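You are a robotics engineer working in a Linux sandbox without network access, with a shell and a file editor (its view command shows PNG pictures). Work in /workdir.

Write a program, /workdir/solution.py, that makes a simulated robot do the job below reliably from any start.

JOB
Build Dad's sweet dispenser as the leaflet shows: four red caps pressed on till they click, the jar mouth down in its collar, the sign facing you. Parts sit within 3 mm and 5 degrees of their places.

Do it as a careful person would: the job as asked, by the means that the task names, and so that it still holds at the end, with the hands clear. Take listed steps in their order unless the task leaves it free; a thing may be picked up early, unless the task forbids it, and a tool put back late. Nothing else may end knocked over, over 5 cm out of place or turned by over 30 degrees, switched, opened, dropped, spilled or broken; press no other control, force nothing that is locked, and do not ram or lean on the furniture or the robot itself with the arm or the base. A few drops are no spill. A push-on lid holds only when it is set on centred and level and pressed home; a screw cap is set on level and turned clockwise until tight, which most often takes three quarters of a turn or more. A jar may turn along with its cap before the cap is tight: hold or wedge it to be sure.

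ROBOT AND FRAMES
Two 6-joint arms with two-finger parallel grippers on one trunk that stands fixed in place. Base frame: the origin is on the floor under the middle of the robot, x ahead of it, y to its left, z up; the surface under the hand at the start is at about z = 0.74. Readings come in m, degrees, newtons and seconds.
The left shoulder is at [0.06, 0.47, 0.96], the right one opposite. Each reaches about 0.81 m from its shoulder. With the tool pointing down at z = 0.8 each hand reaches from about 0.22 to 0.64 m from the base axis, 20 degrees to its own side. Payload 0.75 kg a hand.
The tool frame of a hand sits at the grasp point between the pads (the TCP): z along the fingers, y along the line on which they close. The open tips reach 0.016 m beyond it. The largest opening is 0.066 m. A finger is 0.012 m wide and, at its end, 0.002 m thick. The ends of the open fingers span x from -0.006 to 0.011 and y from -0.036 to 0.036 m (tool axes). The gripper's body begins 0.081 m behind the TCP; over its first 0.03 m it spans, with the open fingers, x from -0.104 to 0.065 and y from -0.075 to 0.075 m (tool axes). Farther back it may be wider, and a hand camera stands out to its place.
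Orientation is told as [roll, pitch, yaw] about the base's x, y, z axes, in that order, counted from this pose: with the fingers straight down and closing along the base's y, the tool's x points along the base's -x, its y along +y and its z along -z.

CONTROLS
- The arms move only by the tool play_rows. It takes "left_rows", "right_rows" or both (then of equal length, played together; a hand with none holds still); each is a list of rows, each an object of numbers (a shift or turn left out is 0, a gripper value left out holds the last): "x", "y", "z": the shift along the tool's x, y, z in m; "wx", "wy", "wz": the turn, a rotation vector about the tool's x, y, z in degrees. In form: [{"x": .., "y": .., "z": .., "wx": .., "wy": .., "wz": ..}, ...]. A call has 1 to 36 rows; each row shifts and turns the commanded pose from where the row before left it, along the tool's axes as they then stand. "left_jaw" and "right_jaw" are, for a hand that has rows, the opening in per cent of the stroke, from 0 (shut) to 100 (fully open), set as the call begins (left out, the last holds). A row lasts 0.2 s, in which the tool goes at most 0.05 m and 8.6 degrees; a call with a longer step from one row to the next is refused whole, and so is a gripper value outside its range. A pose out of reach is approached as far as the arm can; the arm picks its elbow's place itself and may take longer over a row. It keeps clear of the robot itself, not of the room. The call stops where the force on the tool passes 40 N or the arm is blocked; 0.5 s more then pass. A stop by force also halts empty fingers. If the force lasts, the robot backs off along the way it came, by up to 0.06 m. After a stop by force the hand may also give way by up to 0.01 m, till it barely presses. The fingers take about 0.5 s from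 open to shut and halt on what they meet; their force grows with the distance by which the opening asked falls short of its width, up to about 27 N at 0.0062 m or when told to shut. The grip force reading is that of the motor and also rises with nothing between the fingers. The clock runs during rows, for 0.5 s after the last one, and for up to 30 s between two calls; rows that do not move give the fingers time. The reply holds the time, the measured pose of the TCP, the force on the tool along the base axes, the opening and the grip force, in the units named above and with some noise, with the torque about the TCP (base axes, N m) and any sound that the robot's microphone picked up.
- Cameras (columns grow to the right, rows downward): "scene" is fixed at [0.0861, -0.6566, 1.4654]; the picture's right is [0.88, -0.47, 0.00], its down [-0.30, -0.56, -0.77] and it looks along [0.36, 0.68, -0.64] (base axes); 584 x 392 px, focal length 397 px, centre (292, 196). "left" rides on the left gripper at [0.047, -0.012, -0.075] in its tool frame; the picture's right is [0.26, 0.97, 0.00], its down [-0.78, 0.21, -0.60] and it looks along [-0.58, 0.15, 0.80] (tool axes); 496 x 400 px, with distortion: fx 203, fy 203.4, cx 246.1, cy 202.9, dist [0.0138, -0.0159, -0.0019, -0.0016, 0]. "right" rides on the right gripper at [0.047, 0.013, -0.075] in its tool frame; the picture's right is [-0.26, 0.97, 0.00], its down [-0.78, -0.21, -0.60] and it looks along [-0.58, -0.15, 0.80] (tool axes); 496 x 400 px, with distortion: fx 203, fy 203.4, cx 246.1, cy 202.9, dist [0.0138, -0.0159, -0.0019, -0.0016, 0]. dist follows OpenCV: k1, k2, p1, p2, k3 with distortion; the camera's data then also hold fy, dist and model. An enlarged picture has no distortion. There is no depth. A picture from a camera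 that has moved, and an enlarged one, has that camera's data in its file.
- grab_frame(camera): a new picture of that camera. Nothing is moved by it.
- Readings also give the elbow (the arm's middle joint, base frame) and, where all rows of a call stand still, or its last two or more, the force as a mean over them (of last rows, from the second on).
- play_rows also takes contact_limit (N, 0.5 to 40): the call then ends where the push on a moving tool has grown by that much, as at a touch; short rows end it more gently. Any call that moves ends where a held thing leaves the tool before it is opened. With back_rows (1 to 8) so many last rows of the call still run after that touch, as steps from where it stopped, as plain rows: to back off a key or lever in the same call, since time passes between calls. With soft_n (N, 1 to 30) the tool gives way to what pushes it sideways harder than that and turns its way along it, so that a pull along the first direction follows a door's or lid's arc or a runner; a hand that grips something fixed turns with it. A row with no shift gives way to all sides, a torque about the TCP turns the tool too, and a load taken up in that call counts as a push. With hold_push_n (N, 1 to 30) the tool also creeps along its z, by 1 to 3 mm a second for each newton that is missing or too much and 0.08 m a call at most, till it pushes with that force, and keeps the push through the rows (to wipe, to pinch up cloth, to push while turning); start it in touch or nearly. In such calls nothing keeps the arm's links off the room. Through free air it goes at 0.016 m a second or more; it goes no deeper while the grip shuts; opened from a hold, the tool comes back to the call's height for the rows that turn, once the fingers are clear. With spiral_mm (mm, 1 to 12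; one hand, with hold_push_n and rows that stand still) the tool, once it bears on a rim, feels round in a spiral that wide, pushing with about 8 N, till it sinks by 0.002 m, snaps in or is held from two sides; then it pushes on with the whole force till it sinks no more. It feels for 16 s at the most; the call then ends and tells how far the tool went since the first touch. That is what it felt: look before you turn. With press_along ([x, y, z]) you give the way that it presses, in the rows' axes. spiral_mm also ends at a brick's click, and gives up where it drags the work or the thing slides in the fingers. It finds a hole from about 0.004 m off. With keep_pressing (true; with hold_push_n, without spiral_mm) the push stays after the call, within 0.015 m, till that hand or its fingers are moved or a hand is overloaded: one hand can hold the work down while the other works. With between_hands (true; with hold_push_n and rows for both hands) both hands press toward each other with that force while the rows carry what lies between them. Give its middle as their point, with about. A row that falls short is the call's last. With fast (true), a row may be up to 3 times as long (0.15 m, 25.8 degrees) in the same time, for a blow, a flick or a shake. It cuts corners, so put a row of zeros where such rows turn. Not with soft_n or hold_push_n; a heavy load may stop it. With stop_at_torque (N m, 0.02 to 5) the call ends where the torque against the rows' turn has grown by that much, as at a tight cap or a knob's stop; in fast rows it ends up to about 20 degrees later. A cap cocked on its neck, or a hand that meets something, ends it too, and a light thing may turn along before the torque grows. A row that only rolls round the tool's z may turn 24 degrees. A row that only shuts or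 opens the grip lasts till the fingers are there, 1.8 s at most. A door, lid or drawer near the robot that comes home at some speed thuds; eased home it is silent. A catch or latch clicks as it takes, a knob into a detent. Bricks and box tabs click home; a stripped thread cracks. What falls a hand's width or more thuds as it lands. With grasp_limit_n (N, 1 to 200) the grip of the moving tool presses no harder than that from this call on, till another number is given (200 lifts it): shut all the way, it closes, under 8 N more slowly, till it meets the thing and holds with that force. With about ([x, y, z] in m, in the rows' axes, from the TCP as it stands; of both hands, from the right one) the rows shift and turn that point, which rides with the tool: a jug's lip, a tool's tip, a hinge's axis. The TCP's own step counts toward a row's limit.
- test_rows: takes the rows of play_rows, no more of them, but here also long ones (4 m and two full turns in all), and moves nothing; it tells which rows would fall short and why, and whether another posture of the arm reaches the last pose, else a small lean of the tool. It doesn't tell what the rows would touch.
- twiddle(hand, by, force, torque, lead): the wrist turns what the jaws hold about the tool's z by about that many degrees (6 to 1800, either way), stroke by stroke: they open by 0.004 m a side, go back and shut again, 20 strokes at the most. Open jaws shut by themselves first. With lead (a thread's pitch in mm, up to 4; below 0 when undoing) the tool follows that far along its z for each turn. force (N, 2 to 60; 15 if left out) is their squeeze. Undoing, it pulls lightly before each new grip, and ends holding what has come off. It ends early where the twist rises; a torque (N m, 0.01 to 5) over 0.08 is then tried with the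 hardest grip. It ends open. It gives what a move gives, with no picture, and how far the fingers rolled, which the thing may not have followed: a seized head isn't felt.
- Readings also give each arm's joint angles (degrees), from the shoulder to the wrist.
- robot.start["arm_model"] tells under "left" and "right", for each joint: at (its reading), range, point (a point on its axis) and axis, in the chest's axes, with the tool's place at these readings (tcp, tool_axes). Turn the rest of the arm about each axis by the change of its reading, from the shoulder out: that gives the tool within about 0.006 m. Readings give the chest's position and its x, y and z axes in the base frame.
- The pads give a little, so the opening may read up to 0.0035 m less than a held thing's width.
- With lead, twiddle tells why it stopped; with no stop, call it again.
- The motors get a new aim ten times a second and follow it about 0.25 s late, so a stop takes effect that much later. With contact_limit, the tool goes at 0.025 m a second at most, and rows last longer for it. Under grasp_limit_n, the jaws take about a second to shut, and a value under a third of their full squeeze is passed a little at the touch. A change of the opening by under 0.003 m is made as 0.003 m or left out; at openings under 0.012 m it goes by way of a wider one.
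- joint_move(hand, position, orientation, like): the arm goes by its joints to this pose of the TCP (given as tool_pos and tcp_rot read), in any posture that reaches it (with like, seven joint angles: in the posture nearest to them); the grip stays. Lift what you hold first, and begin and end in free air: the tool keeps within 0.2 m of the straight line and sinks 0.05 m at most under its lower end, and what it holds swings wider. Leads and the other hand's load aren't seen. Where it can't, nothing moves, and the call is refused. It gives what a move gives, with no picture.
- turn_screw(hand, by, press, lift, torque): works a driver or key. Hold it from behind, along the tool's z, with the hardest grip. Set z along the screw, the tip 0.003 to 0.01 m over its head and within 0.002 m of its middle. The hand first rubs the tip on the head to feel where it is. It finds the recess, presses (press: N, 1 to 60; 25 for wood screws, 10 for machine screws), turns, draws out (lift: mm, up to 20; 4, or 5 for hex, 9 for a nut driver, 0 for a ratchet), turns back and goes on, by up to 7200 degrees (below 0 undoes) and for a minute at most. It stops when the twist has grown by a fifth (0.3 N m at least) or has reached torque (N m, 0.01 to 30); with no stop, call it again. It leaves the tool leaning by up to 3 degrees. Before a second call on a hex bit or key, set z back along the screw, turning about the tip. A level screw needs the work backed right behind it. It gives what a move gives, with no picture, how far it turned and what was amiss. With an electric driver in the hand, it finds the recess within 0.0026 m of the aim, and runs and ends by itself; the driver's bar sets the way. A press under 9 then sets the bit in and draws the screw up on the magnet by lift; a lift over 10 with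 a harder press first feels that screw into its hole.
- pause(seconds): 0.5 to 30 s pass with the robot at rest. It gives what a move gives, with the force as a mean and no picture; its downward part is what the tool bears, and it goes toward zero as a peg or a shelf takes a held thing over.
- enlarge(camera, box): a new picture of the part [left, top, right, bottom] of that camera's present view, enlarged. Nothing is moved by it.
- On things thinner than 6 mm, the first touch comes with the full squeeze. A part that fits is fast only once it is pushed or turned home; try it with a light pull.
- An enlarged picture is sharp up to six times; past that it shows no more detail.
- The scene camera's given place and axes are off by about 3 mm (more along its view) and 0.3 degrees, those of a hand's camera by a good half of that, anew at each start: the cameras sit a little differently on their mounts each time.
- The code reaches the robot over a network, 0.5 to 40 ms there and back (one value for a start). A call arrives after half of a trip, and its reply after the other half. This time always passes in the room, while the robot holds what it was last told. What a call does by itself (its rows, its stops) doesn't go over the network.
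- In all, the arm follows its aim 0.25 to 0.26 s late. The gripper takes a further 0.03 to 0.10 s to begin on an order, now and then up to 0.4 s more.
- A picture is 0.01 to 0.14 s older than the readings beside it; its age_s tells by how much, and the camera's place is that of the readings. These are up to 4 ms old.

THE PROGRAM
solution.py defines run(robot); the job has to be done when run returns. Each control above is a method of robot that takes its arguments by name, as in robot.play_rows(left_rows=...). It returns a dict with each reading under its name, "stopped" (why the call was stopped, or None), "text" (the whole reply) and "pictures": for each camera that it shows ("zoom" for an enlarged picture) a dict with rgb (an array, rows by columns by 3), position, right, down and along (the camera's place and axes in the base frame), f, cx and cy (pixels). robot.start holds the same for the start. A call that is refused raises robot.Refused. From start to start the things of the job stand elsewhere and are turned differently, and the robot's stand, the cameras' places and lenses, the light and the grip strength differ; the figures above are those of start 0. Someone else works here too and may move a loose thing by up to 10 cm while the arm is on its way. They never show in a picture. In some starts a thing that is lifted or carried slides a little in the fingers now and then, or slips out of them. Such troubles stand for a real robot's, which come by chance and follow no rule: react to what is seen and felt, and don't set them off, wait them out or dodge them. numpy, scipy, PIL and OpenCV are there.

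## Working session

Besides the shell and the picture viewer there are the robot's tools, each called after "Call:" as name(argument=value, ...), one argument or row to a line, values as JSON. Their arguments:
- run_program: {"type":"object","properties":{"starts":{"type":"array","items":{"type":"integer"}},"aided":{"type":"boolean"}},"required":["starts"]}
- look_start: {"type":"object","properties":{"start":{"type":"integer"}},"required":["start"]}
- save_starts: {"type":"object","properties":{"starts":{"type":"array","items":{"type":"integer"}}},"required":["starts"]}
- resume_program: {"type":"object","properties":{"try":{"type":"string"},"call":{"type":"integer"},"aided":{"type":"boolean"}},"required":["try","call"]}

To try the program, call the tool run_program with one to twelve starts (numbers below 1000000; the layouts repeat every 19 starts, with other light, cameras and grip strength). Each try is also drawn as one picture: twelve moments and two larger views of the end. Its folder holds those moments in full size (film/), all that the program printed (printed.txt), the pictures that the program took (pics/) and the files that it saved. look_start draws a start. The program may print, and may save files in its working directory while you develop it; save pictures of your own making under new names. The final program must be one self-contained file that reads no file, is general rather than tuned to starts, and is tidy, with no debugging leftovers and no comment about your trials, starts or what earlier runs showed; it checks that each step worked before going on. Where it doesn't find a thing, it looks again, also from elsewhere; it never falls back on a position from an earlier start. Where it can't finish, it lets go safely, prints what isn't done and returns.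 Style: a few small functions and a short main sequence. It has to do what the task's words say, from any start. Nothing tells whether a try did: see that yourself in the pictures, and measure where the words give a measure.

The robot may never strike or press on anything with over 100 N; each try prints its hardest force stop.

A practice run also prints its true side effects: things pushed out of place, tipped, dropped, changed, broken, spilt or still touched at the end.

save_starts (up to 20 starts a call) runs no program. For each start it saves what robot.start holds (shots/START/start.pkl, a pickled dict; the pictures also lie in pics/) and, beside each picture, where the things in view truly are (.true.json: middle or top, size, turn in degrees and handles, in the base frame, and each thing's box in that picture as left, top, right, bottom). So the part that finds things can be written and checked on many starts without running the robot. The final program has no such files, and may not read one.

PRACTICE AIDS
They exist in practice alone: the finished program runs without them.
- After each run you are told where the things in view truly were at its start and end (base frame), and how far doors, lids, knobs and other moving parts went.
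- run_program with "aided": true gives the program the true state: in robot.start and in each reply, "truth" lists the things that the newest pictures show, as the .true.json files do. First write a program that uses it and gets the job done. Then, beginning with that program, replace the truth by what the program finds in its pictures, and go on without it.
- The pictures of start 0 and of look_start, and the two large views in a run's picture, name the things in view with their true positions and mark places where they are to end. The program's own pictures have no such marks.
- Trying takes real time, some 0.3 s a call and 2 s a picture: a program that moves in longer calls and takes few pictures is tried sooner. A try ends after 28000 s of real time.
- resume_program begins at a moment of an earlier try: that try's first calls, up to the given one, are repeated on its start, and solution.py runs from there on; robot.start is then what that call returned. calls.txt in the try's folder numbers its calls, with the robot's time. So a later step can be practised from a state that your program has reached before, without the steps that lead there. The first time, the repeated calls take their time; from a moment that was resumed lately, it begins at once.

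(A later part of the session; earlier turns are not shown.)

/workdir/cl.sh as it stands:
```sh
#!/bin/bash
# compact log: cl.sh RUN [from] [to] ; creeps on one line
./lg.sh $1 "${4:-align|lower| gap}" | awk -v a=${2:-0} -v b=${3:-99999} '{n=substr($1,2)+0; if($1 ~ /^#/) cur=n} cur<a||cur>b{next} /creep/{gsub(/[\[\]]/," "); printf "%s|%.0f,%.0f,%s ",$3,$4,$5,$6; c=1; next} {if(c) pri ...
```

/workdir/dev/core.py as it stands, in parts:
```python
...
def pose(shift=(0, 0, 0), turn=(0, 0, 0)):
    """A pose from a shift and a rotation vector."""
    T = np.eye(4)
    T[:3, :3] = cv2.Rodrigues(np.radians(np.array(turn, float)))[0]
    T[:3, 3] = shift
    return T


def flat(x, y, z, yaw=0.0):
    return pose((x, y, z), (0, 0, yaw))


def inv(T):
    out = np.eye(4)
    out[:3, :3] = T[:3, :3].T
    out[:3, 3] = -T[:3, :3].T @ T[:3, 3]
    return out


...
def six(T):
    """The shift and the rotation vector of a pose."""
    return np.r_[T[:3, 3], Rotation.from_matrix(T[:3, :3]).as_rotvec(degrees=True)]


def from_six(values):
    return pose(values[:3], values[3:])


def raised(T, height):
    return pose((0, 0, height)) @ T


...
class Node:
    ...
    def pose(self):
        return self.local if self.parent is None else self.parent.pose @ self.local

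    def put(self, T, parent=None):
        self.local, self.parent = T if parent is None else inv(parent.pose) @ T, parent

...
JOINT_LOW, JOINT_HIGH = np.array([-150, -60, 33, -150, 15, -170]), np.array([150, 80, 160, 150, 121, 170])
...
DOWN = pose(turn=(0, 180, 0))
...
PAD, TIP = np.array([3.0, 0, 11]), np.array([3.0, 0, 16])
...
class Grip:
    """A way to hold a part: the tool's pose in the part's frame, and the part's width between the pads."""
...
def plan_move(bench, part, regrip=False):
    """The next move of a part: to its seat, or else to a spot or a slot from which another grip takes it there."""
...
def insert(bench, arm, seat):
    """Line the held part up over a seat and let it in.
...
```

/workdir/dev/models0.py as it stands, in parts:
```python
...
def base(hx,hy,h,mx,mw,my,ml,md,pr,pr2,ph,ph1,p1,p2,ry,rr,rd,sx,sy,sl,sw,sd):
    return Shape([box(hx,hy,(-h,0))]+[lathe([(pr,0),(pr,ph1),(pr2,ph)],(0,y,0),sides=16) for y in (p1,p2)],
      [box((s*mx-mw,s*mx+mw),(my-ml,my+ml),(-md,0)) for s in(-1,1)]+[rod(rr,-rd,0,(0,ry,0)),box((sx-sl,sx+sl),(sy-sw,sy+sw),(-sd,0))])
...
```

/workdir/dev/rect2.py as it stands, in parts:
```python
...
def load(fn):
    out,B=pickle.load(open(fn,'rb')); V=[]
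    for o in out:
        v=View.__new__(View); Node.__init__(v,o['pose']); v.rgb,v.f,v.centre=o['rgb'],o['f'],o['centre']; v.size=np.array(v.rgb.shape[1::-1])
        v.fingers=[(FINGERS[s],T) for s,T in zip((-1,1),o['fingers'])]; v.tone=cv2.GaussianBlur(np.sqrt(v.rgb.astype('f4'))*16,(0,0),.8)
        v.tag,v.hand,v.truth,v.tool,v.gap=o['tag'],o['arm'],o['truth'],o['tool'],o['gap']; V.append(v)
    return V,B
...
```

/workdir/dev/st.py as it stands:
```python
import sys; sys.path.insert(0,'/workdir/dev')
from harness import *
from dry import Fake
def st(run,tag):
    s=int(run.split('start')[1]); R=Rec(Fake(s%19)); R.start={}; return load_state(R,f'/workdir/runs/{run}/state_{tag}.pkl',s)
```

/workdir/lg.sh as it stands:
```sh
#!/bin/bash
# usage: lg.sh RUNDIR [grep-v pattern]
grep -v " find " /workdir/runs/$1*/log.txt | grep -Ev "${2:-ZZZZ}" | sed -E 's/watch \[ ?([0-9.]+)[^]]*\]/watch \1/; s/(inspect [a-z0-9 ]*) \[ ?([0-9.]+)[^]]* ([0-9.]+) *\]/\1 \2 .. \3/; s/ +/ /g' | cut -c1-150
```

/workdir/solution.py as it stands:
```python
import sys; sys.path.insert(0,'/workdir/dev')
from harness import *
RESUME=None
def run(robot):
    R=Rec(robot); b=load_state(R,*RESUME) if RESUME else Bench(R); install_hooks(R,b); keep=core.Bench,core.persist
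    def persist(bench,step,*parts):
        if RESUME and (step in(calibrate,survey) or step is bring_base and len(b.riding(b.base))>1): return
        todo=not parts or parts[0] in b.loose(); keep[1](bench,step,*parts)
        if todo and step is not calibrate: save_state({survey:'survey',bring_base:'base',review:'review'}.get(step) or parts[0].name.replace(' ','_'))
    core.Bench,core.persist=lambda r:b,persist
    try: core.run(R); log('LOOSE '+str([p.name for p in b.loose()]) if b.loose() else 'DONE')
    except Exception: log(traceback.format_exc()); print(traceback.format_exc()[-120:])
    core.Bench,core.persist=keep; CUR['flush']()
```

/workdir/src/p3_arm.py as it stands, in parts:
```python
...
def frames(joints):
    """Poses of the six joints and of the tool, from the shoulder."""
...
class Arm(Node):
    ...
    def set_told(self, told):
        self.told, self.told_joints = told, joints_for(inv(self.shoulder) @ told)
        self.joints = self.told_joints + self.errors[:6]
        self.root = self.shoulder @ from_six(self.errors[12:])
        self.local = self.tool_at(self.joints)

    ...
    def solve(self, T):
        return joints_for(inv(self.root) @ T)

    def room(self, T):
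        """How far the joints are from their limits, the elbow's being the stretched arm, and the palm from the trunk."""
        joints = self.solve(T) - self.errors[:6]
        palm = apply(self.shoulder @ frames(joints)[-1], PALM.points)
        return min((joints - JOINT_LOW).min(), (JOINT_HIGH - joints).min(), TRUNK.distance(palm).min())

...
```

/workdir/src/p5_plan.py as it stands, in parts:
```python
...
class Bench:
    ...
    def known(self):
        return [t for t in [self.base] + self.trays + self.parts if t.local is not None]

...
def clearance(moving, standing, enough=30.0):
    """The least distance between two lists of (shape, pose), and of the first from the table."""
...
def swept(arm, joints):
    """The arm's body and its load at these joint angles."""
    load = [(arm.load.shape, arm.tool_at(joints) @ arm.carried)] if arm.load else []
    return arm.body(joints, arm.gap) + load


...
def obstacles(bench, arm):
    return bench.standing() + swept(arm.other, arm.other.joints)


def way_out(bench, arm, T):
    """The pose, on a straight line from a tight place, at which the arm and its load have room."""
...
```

View /tmp/m.png

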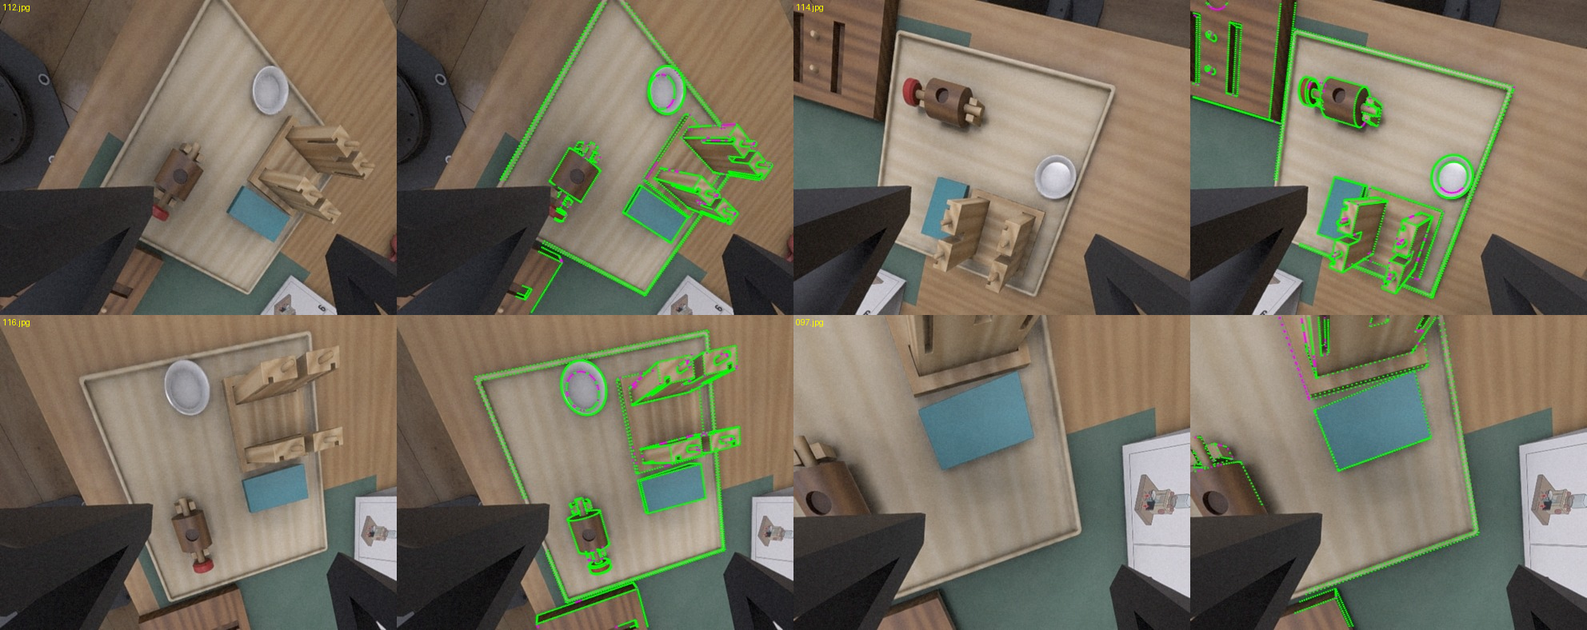

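```bash
cd /workdir; for d in runs/032_* runs/039_* runs/043_* runs/044_*; do echo "$d: $(grep STUCK $d/log.txt | sed -E 's/STUCK (the )?//' | head -8 | tr '\n' ';' | cut -c1-260)"; done
```

```text
runs/032_start38: #188 right side board does not go in;#194 no grip takes the right side board to its place;#199 no grip takes the right side board to its place;#217 a tray is not to be found;#305 back panel is not to be found;#324 a tray is not to be found;
runs/032_start40: #59 base is not where it was;#285 something is in the way of the right hand;#314 back panel has slid in the fingers;#320 no grip takes the back panel to its place;#338 a tray is not to be found;#357 a tray is not to be found;#376 a tray is not to be found;
runs/032_start42: 
runs/032_start47: #204 something is in the way of the left hand;#261 acrylic pane does not stand as planned;#274 something is in the way of the right hand;#284 acrylic pane is not where it was;#334 acrylic pane has slid in the fingers;#420 sign is not to be found;#506 sign is n
runs/032_start48: #360 top plate does not go in;#367 no grip takes the top plate to its place;#372 no grip takes the top plate to its place;#390 a tray is not to be found;#409 a tray is not to be found;#428 a tray is not to be found;
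runs/032_start52: #246 acrylic pane does not sit right;#253 no grip takes the acrylic pane to its place;#259 no grip takes the acrylic pane to its place;#350 acrylic pane is not to be found;#442 acrylic pane is not to be found;#534 acrylic pane is not to be found;
runs/039_start57: #448 cap 1 is not where it was;#526 cap 1 is not to be found;#604 cap 1 is not to be found;#703 cap 1 is not to be found;#781 cap 1 is not to be found;#859 cap 1 is not to be found;
runs/039_start59: #509 cap 1 does not go in;#516 no grip takes the cap 1 to its place;#521 no grip takes the cap 1 to its place;#544 no grip takes the cap 1 to its place;#550 no grip takes the cap 1 to its place;#555 no grip takes the cap 1 to its place;
runs/039_start61: #417 cap 1 does not go in;#810 dish does not go in;#817 no grip takes the dish to its place;#823 no grip takes the dish to its place;#846 no grip takes the dish to its place;#852 no grip takes the dish to its place;#857 no grip takes the dish to its place;
runs/039_start62: #574 cap 2 does not go in;#820 dish is not in its place;#840 something is in the way of the right hand;#852 something is in the way of the right hand;#882 something is in the way of the right hand;#895 something is in the way of the right hand;#908 something i
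runs/039_start66: #487 cap 1 does not go in;#494 no grip takes the cap 1 to its place;#499 no grip takes the cap 1 to its place;#564 cap 1 does not go in;#611 cap 1 does not go in;#618 no grip takes the cap 1 to its place;
runs/039_start71: #171 left arm was stopped: stopped in row 34 (left hand): the held thing left the tool; the commanded pose is now the measured one;#472 no grip takes the cap 1 to its place;#480 no grip takes the cap 1 to its place;#486 no grip takes the cap 1 to its place;#51
runs/043_start76: #776 jar does not go in;
runs/043_start78: #555 cap 4 is not where it was;
runs/043_start80: #189 right side board does not go in;
runs/043_start82: #666 right arm was stopped: stopped in row 6 (right hand): the held thing left the tool; the commanded pose is now the measured one;
runs/043_start84: 
runs/043_start86: #462 cap 1 is not where it was;#506 cap 1 does not go in;
runs/043_start88: 
runs/043_start93: 
runs/044_start100: #584 cap 2 does not go in;
runs/044_start102: 
runs/044_start104: 
runs/044_start106: #745 dish does not go in;#748 dish has slipped out of the fingers;#823 dish is not to be found;#917 dish is not to be found;#991 dish is not to be found;#1065 dish is not to be found;#1139 dish is not to be found;
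runs/044_start108: #836 back panel is not to be found;#910 back panel is not to be found;#984 back panel is not to be found;#1091 back panel is not to be found;#1165 back panel is not to be found;#1239 back panel is not to be found;#1313 back panel is not to be found;
runs/044_start109: 
runs/044_start110: 
runs/044_start111: 
runs/044_start113: #67 right arm was stopped: stopped in row 7 (right hand): the held thing left the tool; the commanded pose is now the measured one;#623 cap 2 does not go in;#789 right arm was stopped: stopped in row 7 (right hand): the held thing left the tool; the commanded 
runs/044_start96: #78 right arm was stopped: stopped in row 7 (right hand): the held thing left the tool; the commanded pose is now the measured one;#88 base does not stand as planned;#765 dish does not go in;#800 no clear way for the left arm;#822 dish does not stand as planne
runs/044_start98: #84 chute is not where it was;#97 no grip takes the chute to its place;#104 no grip takes the chute to its place;#129 no grip takes the chute to its place;#136 no grip takes the chute to its place;#142 no grip takes the chute to its place;#148 no grip takes th
```

```bash
cd /workdir; cat dev/plantest.py dev/heldtest.py dev/dry.py dev/drysol.py build.py dev/ed.py; ./cl.sh 044_start96 775 810 "align|creep" | cut -c1-200; grep -E "^#(79[0-9]|80[0-6]) " runs/044_start96/moves.txt | cut -c1-120
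```

```text
import sys,json; sys.path.insert(0,'/workdir/dev')
from truthy import *
from dry import Fake
def layout(s):
    b=Bench(Fake(s)); T={}
    for c in('scene','left','right'):
        for t in json.load(open(f'/workdir/shots/{s}/pics/000_{c}.true.json'))['things']: T[t['name'],tuple(t['centre'])]=t
    ts=true_things(T.values())
    for th in [b.base]+b.trays+b.parts:
        m=[t for t in ts if t.kind is th.kind]
        if m: m.sort(key=lambda t:t.pose[1,3]); th.put(m[0].pose); ts.remove(m[0])
    if b.trays[1].local is None:
        p=[p for p in b.parts if p.kind in (SIGN,PANEL,PANE) and p.local is not None][0]; b.trays[1].put(p.pose@pose(-np.array(RACK_SLOTS[p.kind][0])))
    if b.trays[0].local is None: b.trays[0].put(pose((0,580,0))@b.trays[1].pose)
    for k,p in enumerate(b.parts[1:3]):
        p.put(b.trays[0].pose@pose(RACK_SLOTS[BOARD][1-k]))
    for p in b.parts:
        for sl in b.slots(p):
            if p.local is not None and p.parent is None and norm(six(inv(sl.pose)@p.pose))<12: p.put(sl.pose,sl.parent)
    return b
if __name__=='__main__':
  for s in map(int,sys.argv[1:]):
    b=layout(s); b.base.put(base_goal(b)[0]); print(s,b.base.pose[:2,3].round(),end=' '); t0=time.time()
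    for p in b.parts:
        if p.local is None: print('?',end=' '); p.put(b.base.pose@p.seat,b.base); continue
        for k in range(3):
            try: m=plan_move(b,p); arm,g,final,cost=m.arm,m.grip,bool(m.seat and m.seat.parent is b.base),m.cost
            except Stuck as e: print(p.name[:5],'STUCK',end=' '); p.put(b.base.pose@p.seat,b.base); break
            print('%s%s:%s%+d/%.0f/e%.0f,%.0f'%(p.name[:2]+p.name[-1],'' if final else '*',arm.name[0].upper(),np.degrees(np.arcsin(-g.tool[2,0])).round(),cost,arm.solve(p.pose@g.tool)[2],arm.solve(m.target@g.tool)[2]),end=' ')
            p.put(*((m.seat.pose,m.seat.parent) if m.seat else (m.target,)))
            if final: break
    print('%.0fs'%(time.time()-t0))
from plantest import *
rng=np.random.default_rng(0)
for s in map(int,sys.argv[1:]):
    b=layout(s); b.base.put(base_goal(b)[0]); print(s,b.base.pose[:2,3].round(),end=' '); t0=time.time()
    for p in b.parts:
        if p.local is None: print('?',end=' '); p.put(b.base.pose@p.seat,b.base); continue
        out=p.name[:2]+p.name[-1]+':'
        for k in range(5):
            try: m=plan_move(b,p,False)
            except Stuck: out+='STUCK'; break
            a,g=m.arm,m.grip; out+='%s%.0f'%(a.name[0].upper(),m.cost)
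            if a.load is None and k==0:
                a.set_told(p.pose@g.tool); a.gap=g.width; a.load,a.grip=p,g
                a.hold.local=pose(PAD)@from_six(rng.normal(size=6)*[2,.5,2,.5,5,.5]); p.local,p.parent=pose(-PAD)@inv(g.tool),a.hold
                try: m=plan_move(b,p,True); out+='>%.0f'%m.cost
                except Stuck: out+='>STUCK'; a.load=None; break
            a.load=None
            final=m.seat and m.seat.parent is b.base; p.put(*((m.seat.pose,m.seat.parent) if m.seat else (b.upright(p) if 0 else m.target,)))
            if not m.seat: p.put(b.upright(p))
            if final: break
            out+=','
        p.put(b.base.pose@p.seat,b.base); print(out,end=' ')
    print('%.0fs'%(time.time()-t0),flush=True)
# crash catcher: kinematic fake robot with stored pictures
import sys,pickle; sys.path.insert(0,'/workdir/dev')
from harness import *
class Fake:
    class Refused(Exception): pass
    def __init__(s,n):
        s.start=pickle.load(open(f'/workdir/shots/{n}/start.pkl','rb')); s.r=dict(s.start); s.calls=0
        s.a={h:Arm(s,h) for h in('left','right')}; s.T={h:a.told for h,a in s.a.items()}; s.q={h:a.told_joints for h,a in s.a.items()}; s.M=dict(s.T)
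    def play_rows(s,**k):
        s.calls+=1
        for h in s.T:
            for w in k.get(h+'_rows',[]):
                assert norm([w[a] for a in'xyz'])<=.05 and norm([w['w'+a] for a in'xyz'])<=8.6
                s.T[h]=s.T[h]@pose([1000*w[a] for a in'xyz'],[w['w'+a] for a in'xyz'])
                c=joints_for(inv(s.a[h].shoulder)@s.T[h])-np.array([0,-.4,-.2,0,0,0]); s.q[h]=np.clip(s.q[h],c-SLACK,c+SLACK)
            s.M[h]=s.a[h].shoulder@frames(s.q[h])[-1]
            s.r[h+'_tool_pos']=s.M[h][:3,3]/1000; s.r[h+'_tcp_rot']=Rotation.from_matrix((s.M[h]@DOWN)[:3,:3]).as_euler('xyz',degrees=True)
            if h+'_jaw' in k: s.r[h+'_finger_gap']=k[h+'_jaw']*.00066
        s.r['stopped']=None; return dict(s.r)
    def enlarge(s,camera,box):
        C=s.M[camera]@s.a[camera].mount; p=dict(s.start['pictures'][camera]); z=496/(box[2]-box[0])
        p.update(position=C[:3,3]/1000,right=C[:3,0],down=C[:3,1],along=C[:3,2],f=203*z,cx=(p['cx']-box[0])*z,cy=(p['cy']-box[1])*z); return dict(pictures=dict(zoom=p))
if __name__=='__main__':
    b=Bench(Fake(1)); bf=core.best_fit; core.best_fit=lambda v,t,*a,**k:(bf(v,t,*a,**k),t.put(flat(553,0,770,-90)),.9)[2]
    t=time.time(); print(calibrate(b),time.time()-t)
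# runs solution.py's run() on the fake robot with vision stubbed, to catch crashes before using the simulator
import sys,os; sys.path.insert(0,'/workdir/dev'); sys.path.insert(0,'/workdir'); os.makedirs('/tmp/dry',exist_ok=True); os.chdir('/tmp/dry'); open('log.txt','w'); open('moves.txt','w')
from dry import *
import harness
F=Fake(1); F.r['text']=''; F.w=10
ls=harness.load_state
def load_state(R,fn,start):
    real=R.start; R.start={}; b=ls(R,fn,start); R.start=real
    for a in b.arms:
        h=a.name; F.T[h]=a.shoulder@frames(a.command)[-1]; F.q[h]=a.told_joints; F.M[h]=a.told; F.r[h+'_finger_gap']=a.gap/1000; F.a[h].mount=a.mount
    F.play_rows(); return b
harness.load_state=load_state
g0=core.grasp
def grasp(bench,arm,thing,grip,gap): F.w=grip.width; return g0(bench,arm,thing,grip,gap)
core.grasp=grasp; pr=F.play_rows
def play(**k):
    for h in('left','right'):
        if k.get(h+'_jaw')==0: F.r[h+'_finger_gap']=F.w/1000; del k[h+'_jaw']
    return pr(**k)
F.play_rows=play
import solution
pc=core.press_till_click
def ptc(a,p,m): pc(a,p,m); a.sounds=["snap"]*(m>10)
core.press_till_click=ptc
bf=core.best_fit; core.best_fit=lambda v,t,*a,**k:(t.put(flat(553,0,770,-90)) if t.kind is BASE and t.local is None else 0,.9)[1]
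core.agreement=lambda e:.9
core.fit=lambda views,things,loose,others=(),*a,**k:.9
solution.run(F); os.system('tail -12 log.txt')
import glob,sys,re
src=''.join(open(f).read() for f in sorted(glob.glob('/workdir/src/p*.py')))
open('/workdir/dev/core.py','w').write(src)
if 'final' in sys.argv:
    src=src.replace('def note(*words):\n    pass\n\n\n','')
    src=''.join(l for l in src.splitlines(True) if not re.match(r'\s*note\(',l) and not l.rstrip().endswith('# note'))
    open('/workdir/solution.py','w').write(src)
print(src.count('\n'),'lines')
def sub(fn,a,b,n=1):
    fn='/workdir/src/'+fn if '/' not in fn else fn
    s=open(fn).read(); assert s.count(a)>=1,(fn,a); assert n!=1 or s.count(a)==1,('many',fn,a); open(fn,'w').write(s.replace(a,b))
#776 in hand [8.2] [-0.3 0.1 0.2 0.4 -0.8 -0.3]
#777 lower 12.0 [ 0 -1.3 12.2 0 0.1 0.1]
#793 plan dish left True 4.4 [ -2.4 4.1 24.9 71.6 124 -26.1]
#795 look dish 6.6 [ 0.6 -1.2 0.4 -0.3 -0.5 -0.6]
#798 grasp dish [ 0 0.5 -0.1 0.2 0.2 0 ]
#799 gap 51.2 54 [0 -0.2 0.2]
#800 STUCK no clear way for the left arm
#806 plan dish left False 10.2 [ -2.3 4 25.3 71.6 124.1 -26 ]
#808 in hand [3.6 6.6 6.2 6.6] [-12.7 0 1 -0.5 19 0.6]
#809 lower 12.0 [ 2.3 -1.4 13.6 -0.3 -0.2 -0.3]
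#790 l rows 3 want [-0.6 -0.2 -0.3] miss [0.3 0.3 0.1] dq [ 0.  -0.   0.  -0.2 -0.  -0.5] lag [ 0.4 -0.5  0.3 -0.1 -0.5 
#791 l rows 3 want [0. 0. 0.] miss [-1.  -0.2 -0.4] dq [ 0.  -0.  -0.   0.7 -0.  -0.5] lag [ 0.4 -0.5  0.3 -0.8 -0.5  1.
#792 l rows 8 want [-18.9  18.4  32.5] miss [ 1.5 -0.2  1.7] dq [-0.2 -0.3 -0.2  0.2 -0.4 -0.4] lag [ 0.8 -0.9  0.8 -0.1
#793 l rows 3 want [0. 0. 0.] miss [-0.1 -0.  -0. ] dq [ 0. -0.  0. -0.  0.  0.] lag [ 0.8 -0.8  0.7 -0.1 -0.2  0.2] h +
#794 l rows 24 want [44.1 -5.3 -1.8] miss [-3.   1.3 -1.6] dq [ 0.4 -0.   0.8 -0.6 -0.1  0.7] lag [ 0.1  0.4 -0.   0.5 -
#796 l rows 5 want [ -8.9  -6.7 -11.8] miss [ 3.7 -0.5  2. ] dq [-0.1  0.1 -0.9  0.   0.3 -0.3] lag [ 0.1 -0.9  0.9  0.4
#797 l rows 5 want [-10.2  -3.2 -10.7] miss [-0.   0.3 -0.6] dq [-0.1  0.   0.   0.2 -0.1 -0. ] lag [ 0.1 -0.9  0.5  0.3
#798 l rows 4 want [-3.9 -2.5 -4.7] miss [ 0.3 -0.4  0.1] dq [-0.1 -0.  -0.1  0.2 -0.  -0.2] lag [ 0.2 -0.9  0.6  0.2 -0
#799 l rows 3 want [ 0.  -0.3  0.1] miss [-0.  -0.2  0.2] dq [-0.   0.  -0.  -0.   0.1  0.3] lag [ 0.2 -0.9  0.7  0.3 -0
#800 l rows 9 want [-0.  0. 35.] miss [-0.3 -0.2 -4. ] dq [-0.   0.7 -0.3 -0.  -0.  -0.1] lag [ 0.3 -1.6  0.9  0.3 -0.1 
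#801 l rows 3 want [0. 0. 0.] miss [-0.1  0.1  0.4] dq [-0.   0.  -0.1  0.   0.2 -0. ] lag [ 0.3 -1.   0.3  0.3 -0.3  0.
#802 l rows 4 want [0. 0. 0.] miss [0.2 0.  0.3] dq [ 0.  -0.1  0.1 -0.  -0.1 -0. ] lag [ 0.3 -0.9  0.3  0.3 -0.2  0. ] 
#803 l rows 27 want [-192.1   39.4  316.7] miss [-4.2  2.9  1.2] dq [ 0.7 -1.7  1.  -0.2 -0.6  0.8] lag [-0.6  0.1 -0.1 
#804 r rows 3 want [-0.   0.1 -0.2] miss [ 2.1 -1.5  2.1] dq [-0.4  0.1 -0.5 -0.2 -0.1 -0.3] lag [ 1.6  0.7 -0.3 -1.1  0
#805 r rows 4 want [ 0.  0. -0.] miss [-0.1 -0.  -0.2] dq [ 0.  -0.   0.1 -0.  -0.   0. ] lag [ 1.6  0.8 -0.4 -1.1  0.5 
#806 r rows 3 want [-0.2  0.2  0. ] miss [ 0.1 -0.2 -0.1] dq [-0.   0.  -0.  -0.1  0.  -0. ] lag [ 1.6  0.7 -0.3 -1.1  0
```

```bash
cd /workdir; python3 build.py; cat > /tmp/t1.py <<'E'
import sys; sys.path.insert(0,'/workdir/dev')
from st import *
b=st('044_start96','jar'); v=pickle.load(open('/workdir/runs/044_start96/v/795.pkl','rb'))
for t in b.known():
    t.put(v['post'][t.name],t.parent)
d=b.parts[-2]; print(six(d.pose),six(b.base.pose))
a=b.arms[0]; o=b.arms[1]; o.set_told(flat(270,-430,1120)@DOWN)
g=Grip(from_six(np.array([-2.4,4.1,24.9,71.6,124,-26.1])),54,0)
def setarm(a,T):
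    q=a.solve(T)-a.errors[:6]; a.set_told(a.shoulder@frames(q)[-1])
setarm(a,d.pose@g.tool); a.gap=51.2; a.load,a.grip=d,g; a.hold.local=pose(PAD); d.local,d.parent=pose(-PAD)@inv(g.tool),a.hold
setarm(a,raised(a.pose,31))
m=plan_move(b,d); print(m.cost,six(m.target))
seat=m.seat; H=raised(seat.pose,25)@inv(a.carried); E=way_out(b,a,H); S=way_out(b,a,a.pose); stn=obstacles(b,a)
for T in (H,E,a.pose,S): print(six(T),a.room(T),clearance(swept(a,a.solve(T)),stn),a.solve(T))
for height in (0,30,60,100,150,200,260):
    level=min(S[2,3],E[2,3])+height; vias=[a.solve(raised(X_,level-X_[2,3])) for X_ in (S,E) if level>X_[2,3]]
    path=[a.solve(S)]+[np.clip(v,JOINT_LOW,JOINT_HIGH) for v in vias]+[a.solve(E)]
    print(height,[[round(clearance(swept(a,p+(q-p)*k/8),stn)) for k in range(9)] for p,q in zip(path,path[1:])])
E
python3 /tmp/t1.py
```

```text
1836 lines
[457.6 389.  746.4  -0.6  -0.1 -90.4] [369.2  11.8 770.    0.    0.  -89.8]
2.642119320717329 [318.2  11.6 765.    0.    0.   30.2]
[314.1  13.9 814.9  36.2 136.  -13.2] 13.525250117067493 9.85792421745515 [-70.1  32.  104.5  69.4  27.2 -99.5]
[300.7  21.6 833.3  36.2 136.  -13.2] 14.879624297410242 20.424175695628634 [-71.5  28.  107.3  67.1  28.5 -98.1]
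[461.9 391.6 802.2 154.5  40.7 -56.9] 17.02945199777409 19.50309969735266 [ -1.5  47.4  75.3 -19.8  92.4 154.7]
[461.9 391.6 802.2 154.5  40.7 -56.9] 17.02945199777409 19.50309969735266 [ -1.5  47.4  75.3 -19.8  92.4 154.7]
0 [[20, 8, -2, -2, 4, 1, -22, -5, 20]]
30 [[20, 23, 27, 30, 30, 30, 30, 30, 30], [30, 27, 19, 9, 15, 8, -21, -5, 20]]
60 [[20, 27, 30, 30, 30, 30, 30, 30, 30], [30, 30, 23, 18, 20, 14, -18, -5, 20], [20, 20, 20, 20, 20, 20, 20, 20, 20]]
100 [[20, 30, 30, 30, 30, 30, 30, 30, 30], [30, 30, 30, 30, 30, 15, -2, 0, 20], [20, 20, 19, 17, 18, 19, 19, 20, 20]]
150 [[20, 30, 30, 30, 30, 30, 30, 30, 30], [30, 30, 30, 30, 30, 26, 30, 8, 30], [30, 30, 21, 17, 15, 15, 16, 18, 20]]
200 [[20, 30, 30, 30, 30, 30, 30, 30, 30], [30, 30, 30, 30, 30, 30, 30, 6, 30], [30, 29, 26, 24, 15, 10, 12, 16, 20]]
260 [[20, 30, 30, 30, 30, 30, 30, 30, 30], [30, 30, 30, 30, 30, 30, 30, 30, 30], [30, 30, 28, 17, 16, 17, 6, 13, 20]]
```

```bash
cd /workdir; for p in chute "right side" "left side" drum acrylic back "top plate" "cap 1" "cap 4" jar dish sign; do echo "$p: $(grep -h "review $p" runs/044_*/log.txt | sed -E 's/.*review [a-z0-9 ]+\[/[/; s/ +/ /g' | tr '\n' ' ' | cut -c1-420)"; done; ./cl.sh 044_start100 540 600 "align|in hand" | cut -c1-220
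```

```text
chute: [6. 8.6 8.2 8.9] [59, 70, 66, 92] [6.2 8.6 8.8 9. ] [61, 72, 64, 95] [6.1 8.7 6.8 9. ] [61, 72, 65, 101] [6.2 6.2 8.1 8.3] [116, 116, 63, 79] [6.7 8.5 7. 8.2] [62, 76, 63, 77] [6.8 9. 5.9 8.1] [64, 111, 59, 71] [7.9 8.7 8.4 8.6] [63, 84, 63, 74] [5.7 8.1 7.9 8.9] [63, 72, 64, 78] [6.5 8.5 7.2 8.1] [63, 79, 64, 76] 
right side: [7.8 8.6 9.5 9.5] [146, 140, 136, 195] [8.2 8. 9.2 9. ] [149, 140, 138, 92] [7.3 9.5 8.9 9.3] [150, 140, 140, 92] [8.3 8.4 9.2 9.3] [160, 160, 151, 146] [8.5 8.9 9.2 8.8] [150, 140, 143, 146] [9.1 7.9 9.1 8.7] [150, 140, 150, 129] [8.3 8.9 9. 9. ] [150, 140, 143, 147] [7.5 7.9 8.7 9.3] [151, 140, 142, 148] [8.1 8.3 8.9 9.5] [150, 140, 143, 147] 
left side: [9.4 9.2 7.2 9.2] [155, 128, 155, 140] [9.4 8.8 8.6 8.9] [153, 147, 153, 140] [9.5 9. 7.5 7.9] [153, 156, 153, 140] [9. 9. 7.9 8.2] [160, 159, 151, 140] [9.3 9.2 7.2 7.8] [153, 147, 151, 140] [9.1 9. 7.8 8.3] [150, 92, 147, 140] [9.4 9.1 7.7 7.9] [153, 92, 150, 140] [9.1 8.6 8.5 7.9] [153, 154, 152, 140] [8.8 9.5 7.7 8.2] [153, 147, 150, 140] 
drum: [5.9 7.1 8.6 8.8] [34, 76, 194, 191] [6.7 6.6 8.4 8.8] [33, 84, 193, 224] [5.5 7.5 8.6 7.4] [33, 81, 193, 211] [5.9 5.8 8.2 8.6] [235, 237, 194, 222] [6.5 7.8 7.8 6.4] [34, 88, 192, 225] [5.6 7.8 8.4 7.8] [32, 132, 194, 216] [5.9 6.8 8.1 8.2] [33, 112, 193, 207] [4.3 5.8 6.1 7.7] [33, 81, 194, 219] [5.9 7.9 8.4 8.3] [34, 84, 193, 228] 
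acrylic: [7.8 8.7 6.7 8.7] [17, 20, 19, 20] [7.8 8.7 5.5 8.7] [18, 20, 19, 20] [7.8 8.7 5.9 8.7] [18, 20, 19, 20] [9.6 9.6 8.2 8.7] [63, 62, 18, 20] [8.3 8.7 7.9 8.7] [18, 20, 18, 20] [8. 8.7 7.1 8.7] [19, 20, 17, 20] [7. 8.7 6.6 8.7] [18, 20, 18, 20] [7.3 8.7 7. 8.7] [18, 20, 18, 20] [8.4 8.7 7.3 8.7] [18, 20, 18, 20] 
back: [] [0, 0, 0, 0] [] [0, 0, 0, 0] [] [0, 0, 0, 0] [0.8 0.6] [20, 20, 0, 0] [] [0, 0, 0, 0] [] [0, 1, 0, 0] [] [0, 0, 0, 0] [] [0, 0, 0, 0] [] [0, 0, 0, 0] 
top plate: [8.2 9.1 8. 8.9] [519, 433, 510, 401] [7.7 9. 7.5 9.3] [517, 433, 514, 400] [7.5 8.6 7.7 7.7] [515, 428, 508, 396] [9.6 9.6 7.5 9. ] [166, 164, 515, 406] [8. 9.3 7.2 8.9] [516, 434, 515, 437] [7.7 9. 7. 8.6] [516, 401, 516, 435] [8.2 9. 7.9 8.7] [518, 399, 515, 433] [7.3 9. 7.5 8.8] [515, 430, 513, 397] [8.1 9.2 7.3 8.6] [518, 401, 514, 432] 
cap 1: [8.9 8.9 7.7 8.2] [38, 42, 26, 30] [8.7 8.7 8.1 8.4] [38, 35, 24, 30] [8.8 8.8 8.1 8.2] [38, 37, 25, 30] [7.9 8.3] [5, 5, 24, 30] [9. 8.7 7.7 8.4] [40, 34, 24, 30] [9. 8.3 8.1 6.2] [38, 31, 23, 28] [8.6 8.5 7.7 8.3] [40, 30, 24, 29] [9. 8.8 8.1 7.1] [40, 39, 23, 30] [9.1 8.7 8.1 8.2] [40, 33, 24, 30] 
cap 4: [7.5 9. 9.1 9. ] [33, 42, 40, 40] [8.6 9. 9. 9. ] [33, 42, 38, 40] [7.8 9. 9. 9. ] [33, 42, 38, 40] [9. 9.] [0, 0, 38, 40] [8.8 9. 9. 9. ] [34, 41, 38, 40] [8.2 8.9 9.1 9.1] [37, 40, 40, 42] [8.6 8.9 9. 9.1] [35, 40, 38, 41] [8.1 9. 8.9 9. ] [34, 42, 38, 40] [8.4 8.9 9. 9. ] [35, 40, 38, 40] 
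jar: [8.1 8.7 6.8 8.5] [276, 211, 270, 270] [7.8 8.6 7.2 9.1] [275, 226, 274, 236] [6.7 8.3 7.1 8.3] [275, 226, 270, 239] [5.5 5.9 8.1 8.1] [98, 98, 273, 259] [7.7 9.1 7.1 8.2] [275, 222, 273, 262] [7.6 9. 6.7 8.3] [273, 237, 276, 231] [8.4 9.1 7.6 9. ] [273, 225, 273, 220] [7.7 7.8 8. 8.8] [273, 267, 271, 237] [7. 8.6 7.6 8.3] [289, 222, 273, 232] 
dish: [9.6 9.6 9.6 9.4] [281, 273, 282, 272] [9.6 9.4 9.6 9.5] [282, 273, 282, 272] [9.5 9. 9.5 8.8] [280, 272, 283, 271] [8.9 9. 9.3 9.1] [247, 247, 282, 272] [9.6 9.7 9.3 9.3] [283, 273, 283, 272] [9.5 9.1 9.5 9.2] [281, 271, 280, 272] [9.5 9.5 9.6 9.4] [283, 271, 283, 272] [9.5 9.1 9.5 9.4] [284, 271, 283, 272] [9.6 9.4 9.4 9. ] [282, 272, 283, 271] 
sign: [9.6 8.7 9.5 9.7] [114, 65, 96, 95] [9.3 9.5 9.5 9.7] [113, 93, 98, 95] [9.3 9. 9.3 9.3] [95, 57, 98, 95] [9.4 9.4 9.5 9.6] [93, 93, 96, 93] [9.5 9. 9.5 9.4] [95, 88, 96, 95] [9.5 9.5 9.7 9.7] [94, 93, 118, 71] [7.9 9.5 8.3 9.4] [94, 90, 96, 76] [8.5 8.9 7.6 7.2] [94, 57, 96, 95] [9.5 9.4 8. 9.5] [94, 74, 96, 78] 
-2.5|0,0,1.5 
#542 watch 2 8.5 [ 0.3 0.1 -0.2 -0.2 -1.2 0 ] at [-0.1 -0.3 0.8 -1.1 -0.7 -0.3] rise 1.0
#543 press 4 [-0.4 -1 -0.1] [-8.3, -7.3, 2.9]
#544 press 7 [-0.2 -0.7 -0.6] [-7.3, -7.5, 6.4]
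#545 TEXT heard: snap
#545 press 10 [-0.3 -0.5 -1.8] [-7.9, -8.0, 9.7]
== state cap_1 call 550 time 1048.0 1100.0 cpu 79
#550 plan cap 2 right True 1.0 [ 3.4 3.4 20.8 65.3 -157.7 5.7]
#553 look cap 2 9.3 [ 0.6 0.1 -0.1 -0.1 0 -0.2]
#558 grasp cap 2 [-0.6 2.2 0.1 0.1 -0.1 -0.2]
#559 gap 15.2 16 [-1 -0.2 -0.2]
#564 watch 2 9.3 [ 1.7 0.8 -0.2 -0.5 0.4 -0.1] at [-0.8 -4.4 37.6 1.6 0.7 2.1] rise 37.8
#565 lower 20.6 [ 3 4.4 18.1 -0.3 -0.3 -0.9]
#567 watch 2 9.4 [-0.1 0 0.2 -1 -0.3 0 ] at [ 2.9 4.5 17.8 0.5 0.1 -0.8] rise 17.9
17.8|3,4,17.8 14.5|3,3,14.5 14.1|1,2,14.1 12.6|0,1,12.6 12.6|0,1,12.6 9.9|-1,0,9.9 9.1|0,0,9.6 8.3|-1,0,9.4 7.5|0,-1,9.1 3.6|0,-2,3.6 
#578 watch 2 9.2 [ 0.5 -0.2 0.4 -0.1 -26.1 0.1] at [ 0.2 -0.5 4.2 17.1 -19.2 0.5] rise 7.7
#581 lower 20.6 [-0.5 3 20.6 0 -0.1 -0.7]
#583 watch 2 9.3 [ 0 0 -0.3 0.6 -0.6 0.1] at [ 0.1 2.8 21.3 -0.1 -0.6 -0.9] rise 21.4
#584 lower 28.6 [ 0.6 2.5 24.5 -0.2 -0.5 -0.9]
#584 STUCK the cap 2 does not go in
#591 plan cap 2 right False 6.9 [ 7.3 6.8 16.4 56.2 -133.7 19.7]
#595 lower 12.0 [-0.9 0.3 12.7 0.1 0 -0.1]
12.7|-1,0,12.7 7.8|-1,0,7.8 5.0|0,0,5 2.3|0,0,2.3 2.3|0,0,2.3 2.3|0,0,2.3 
```

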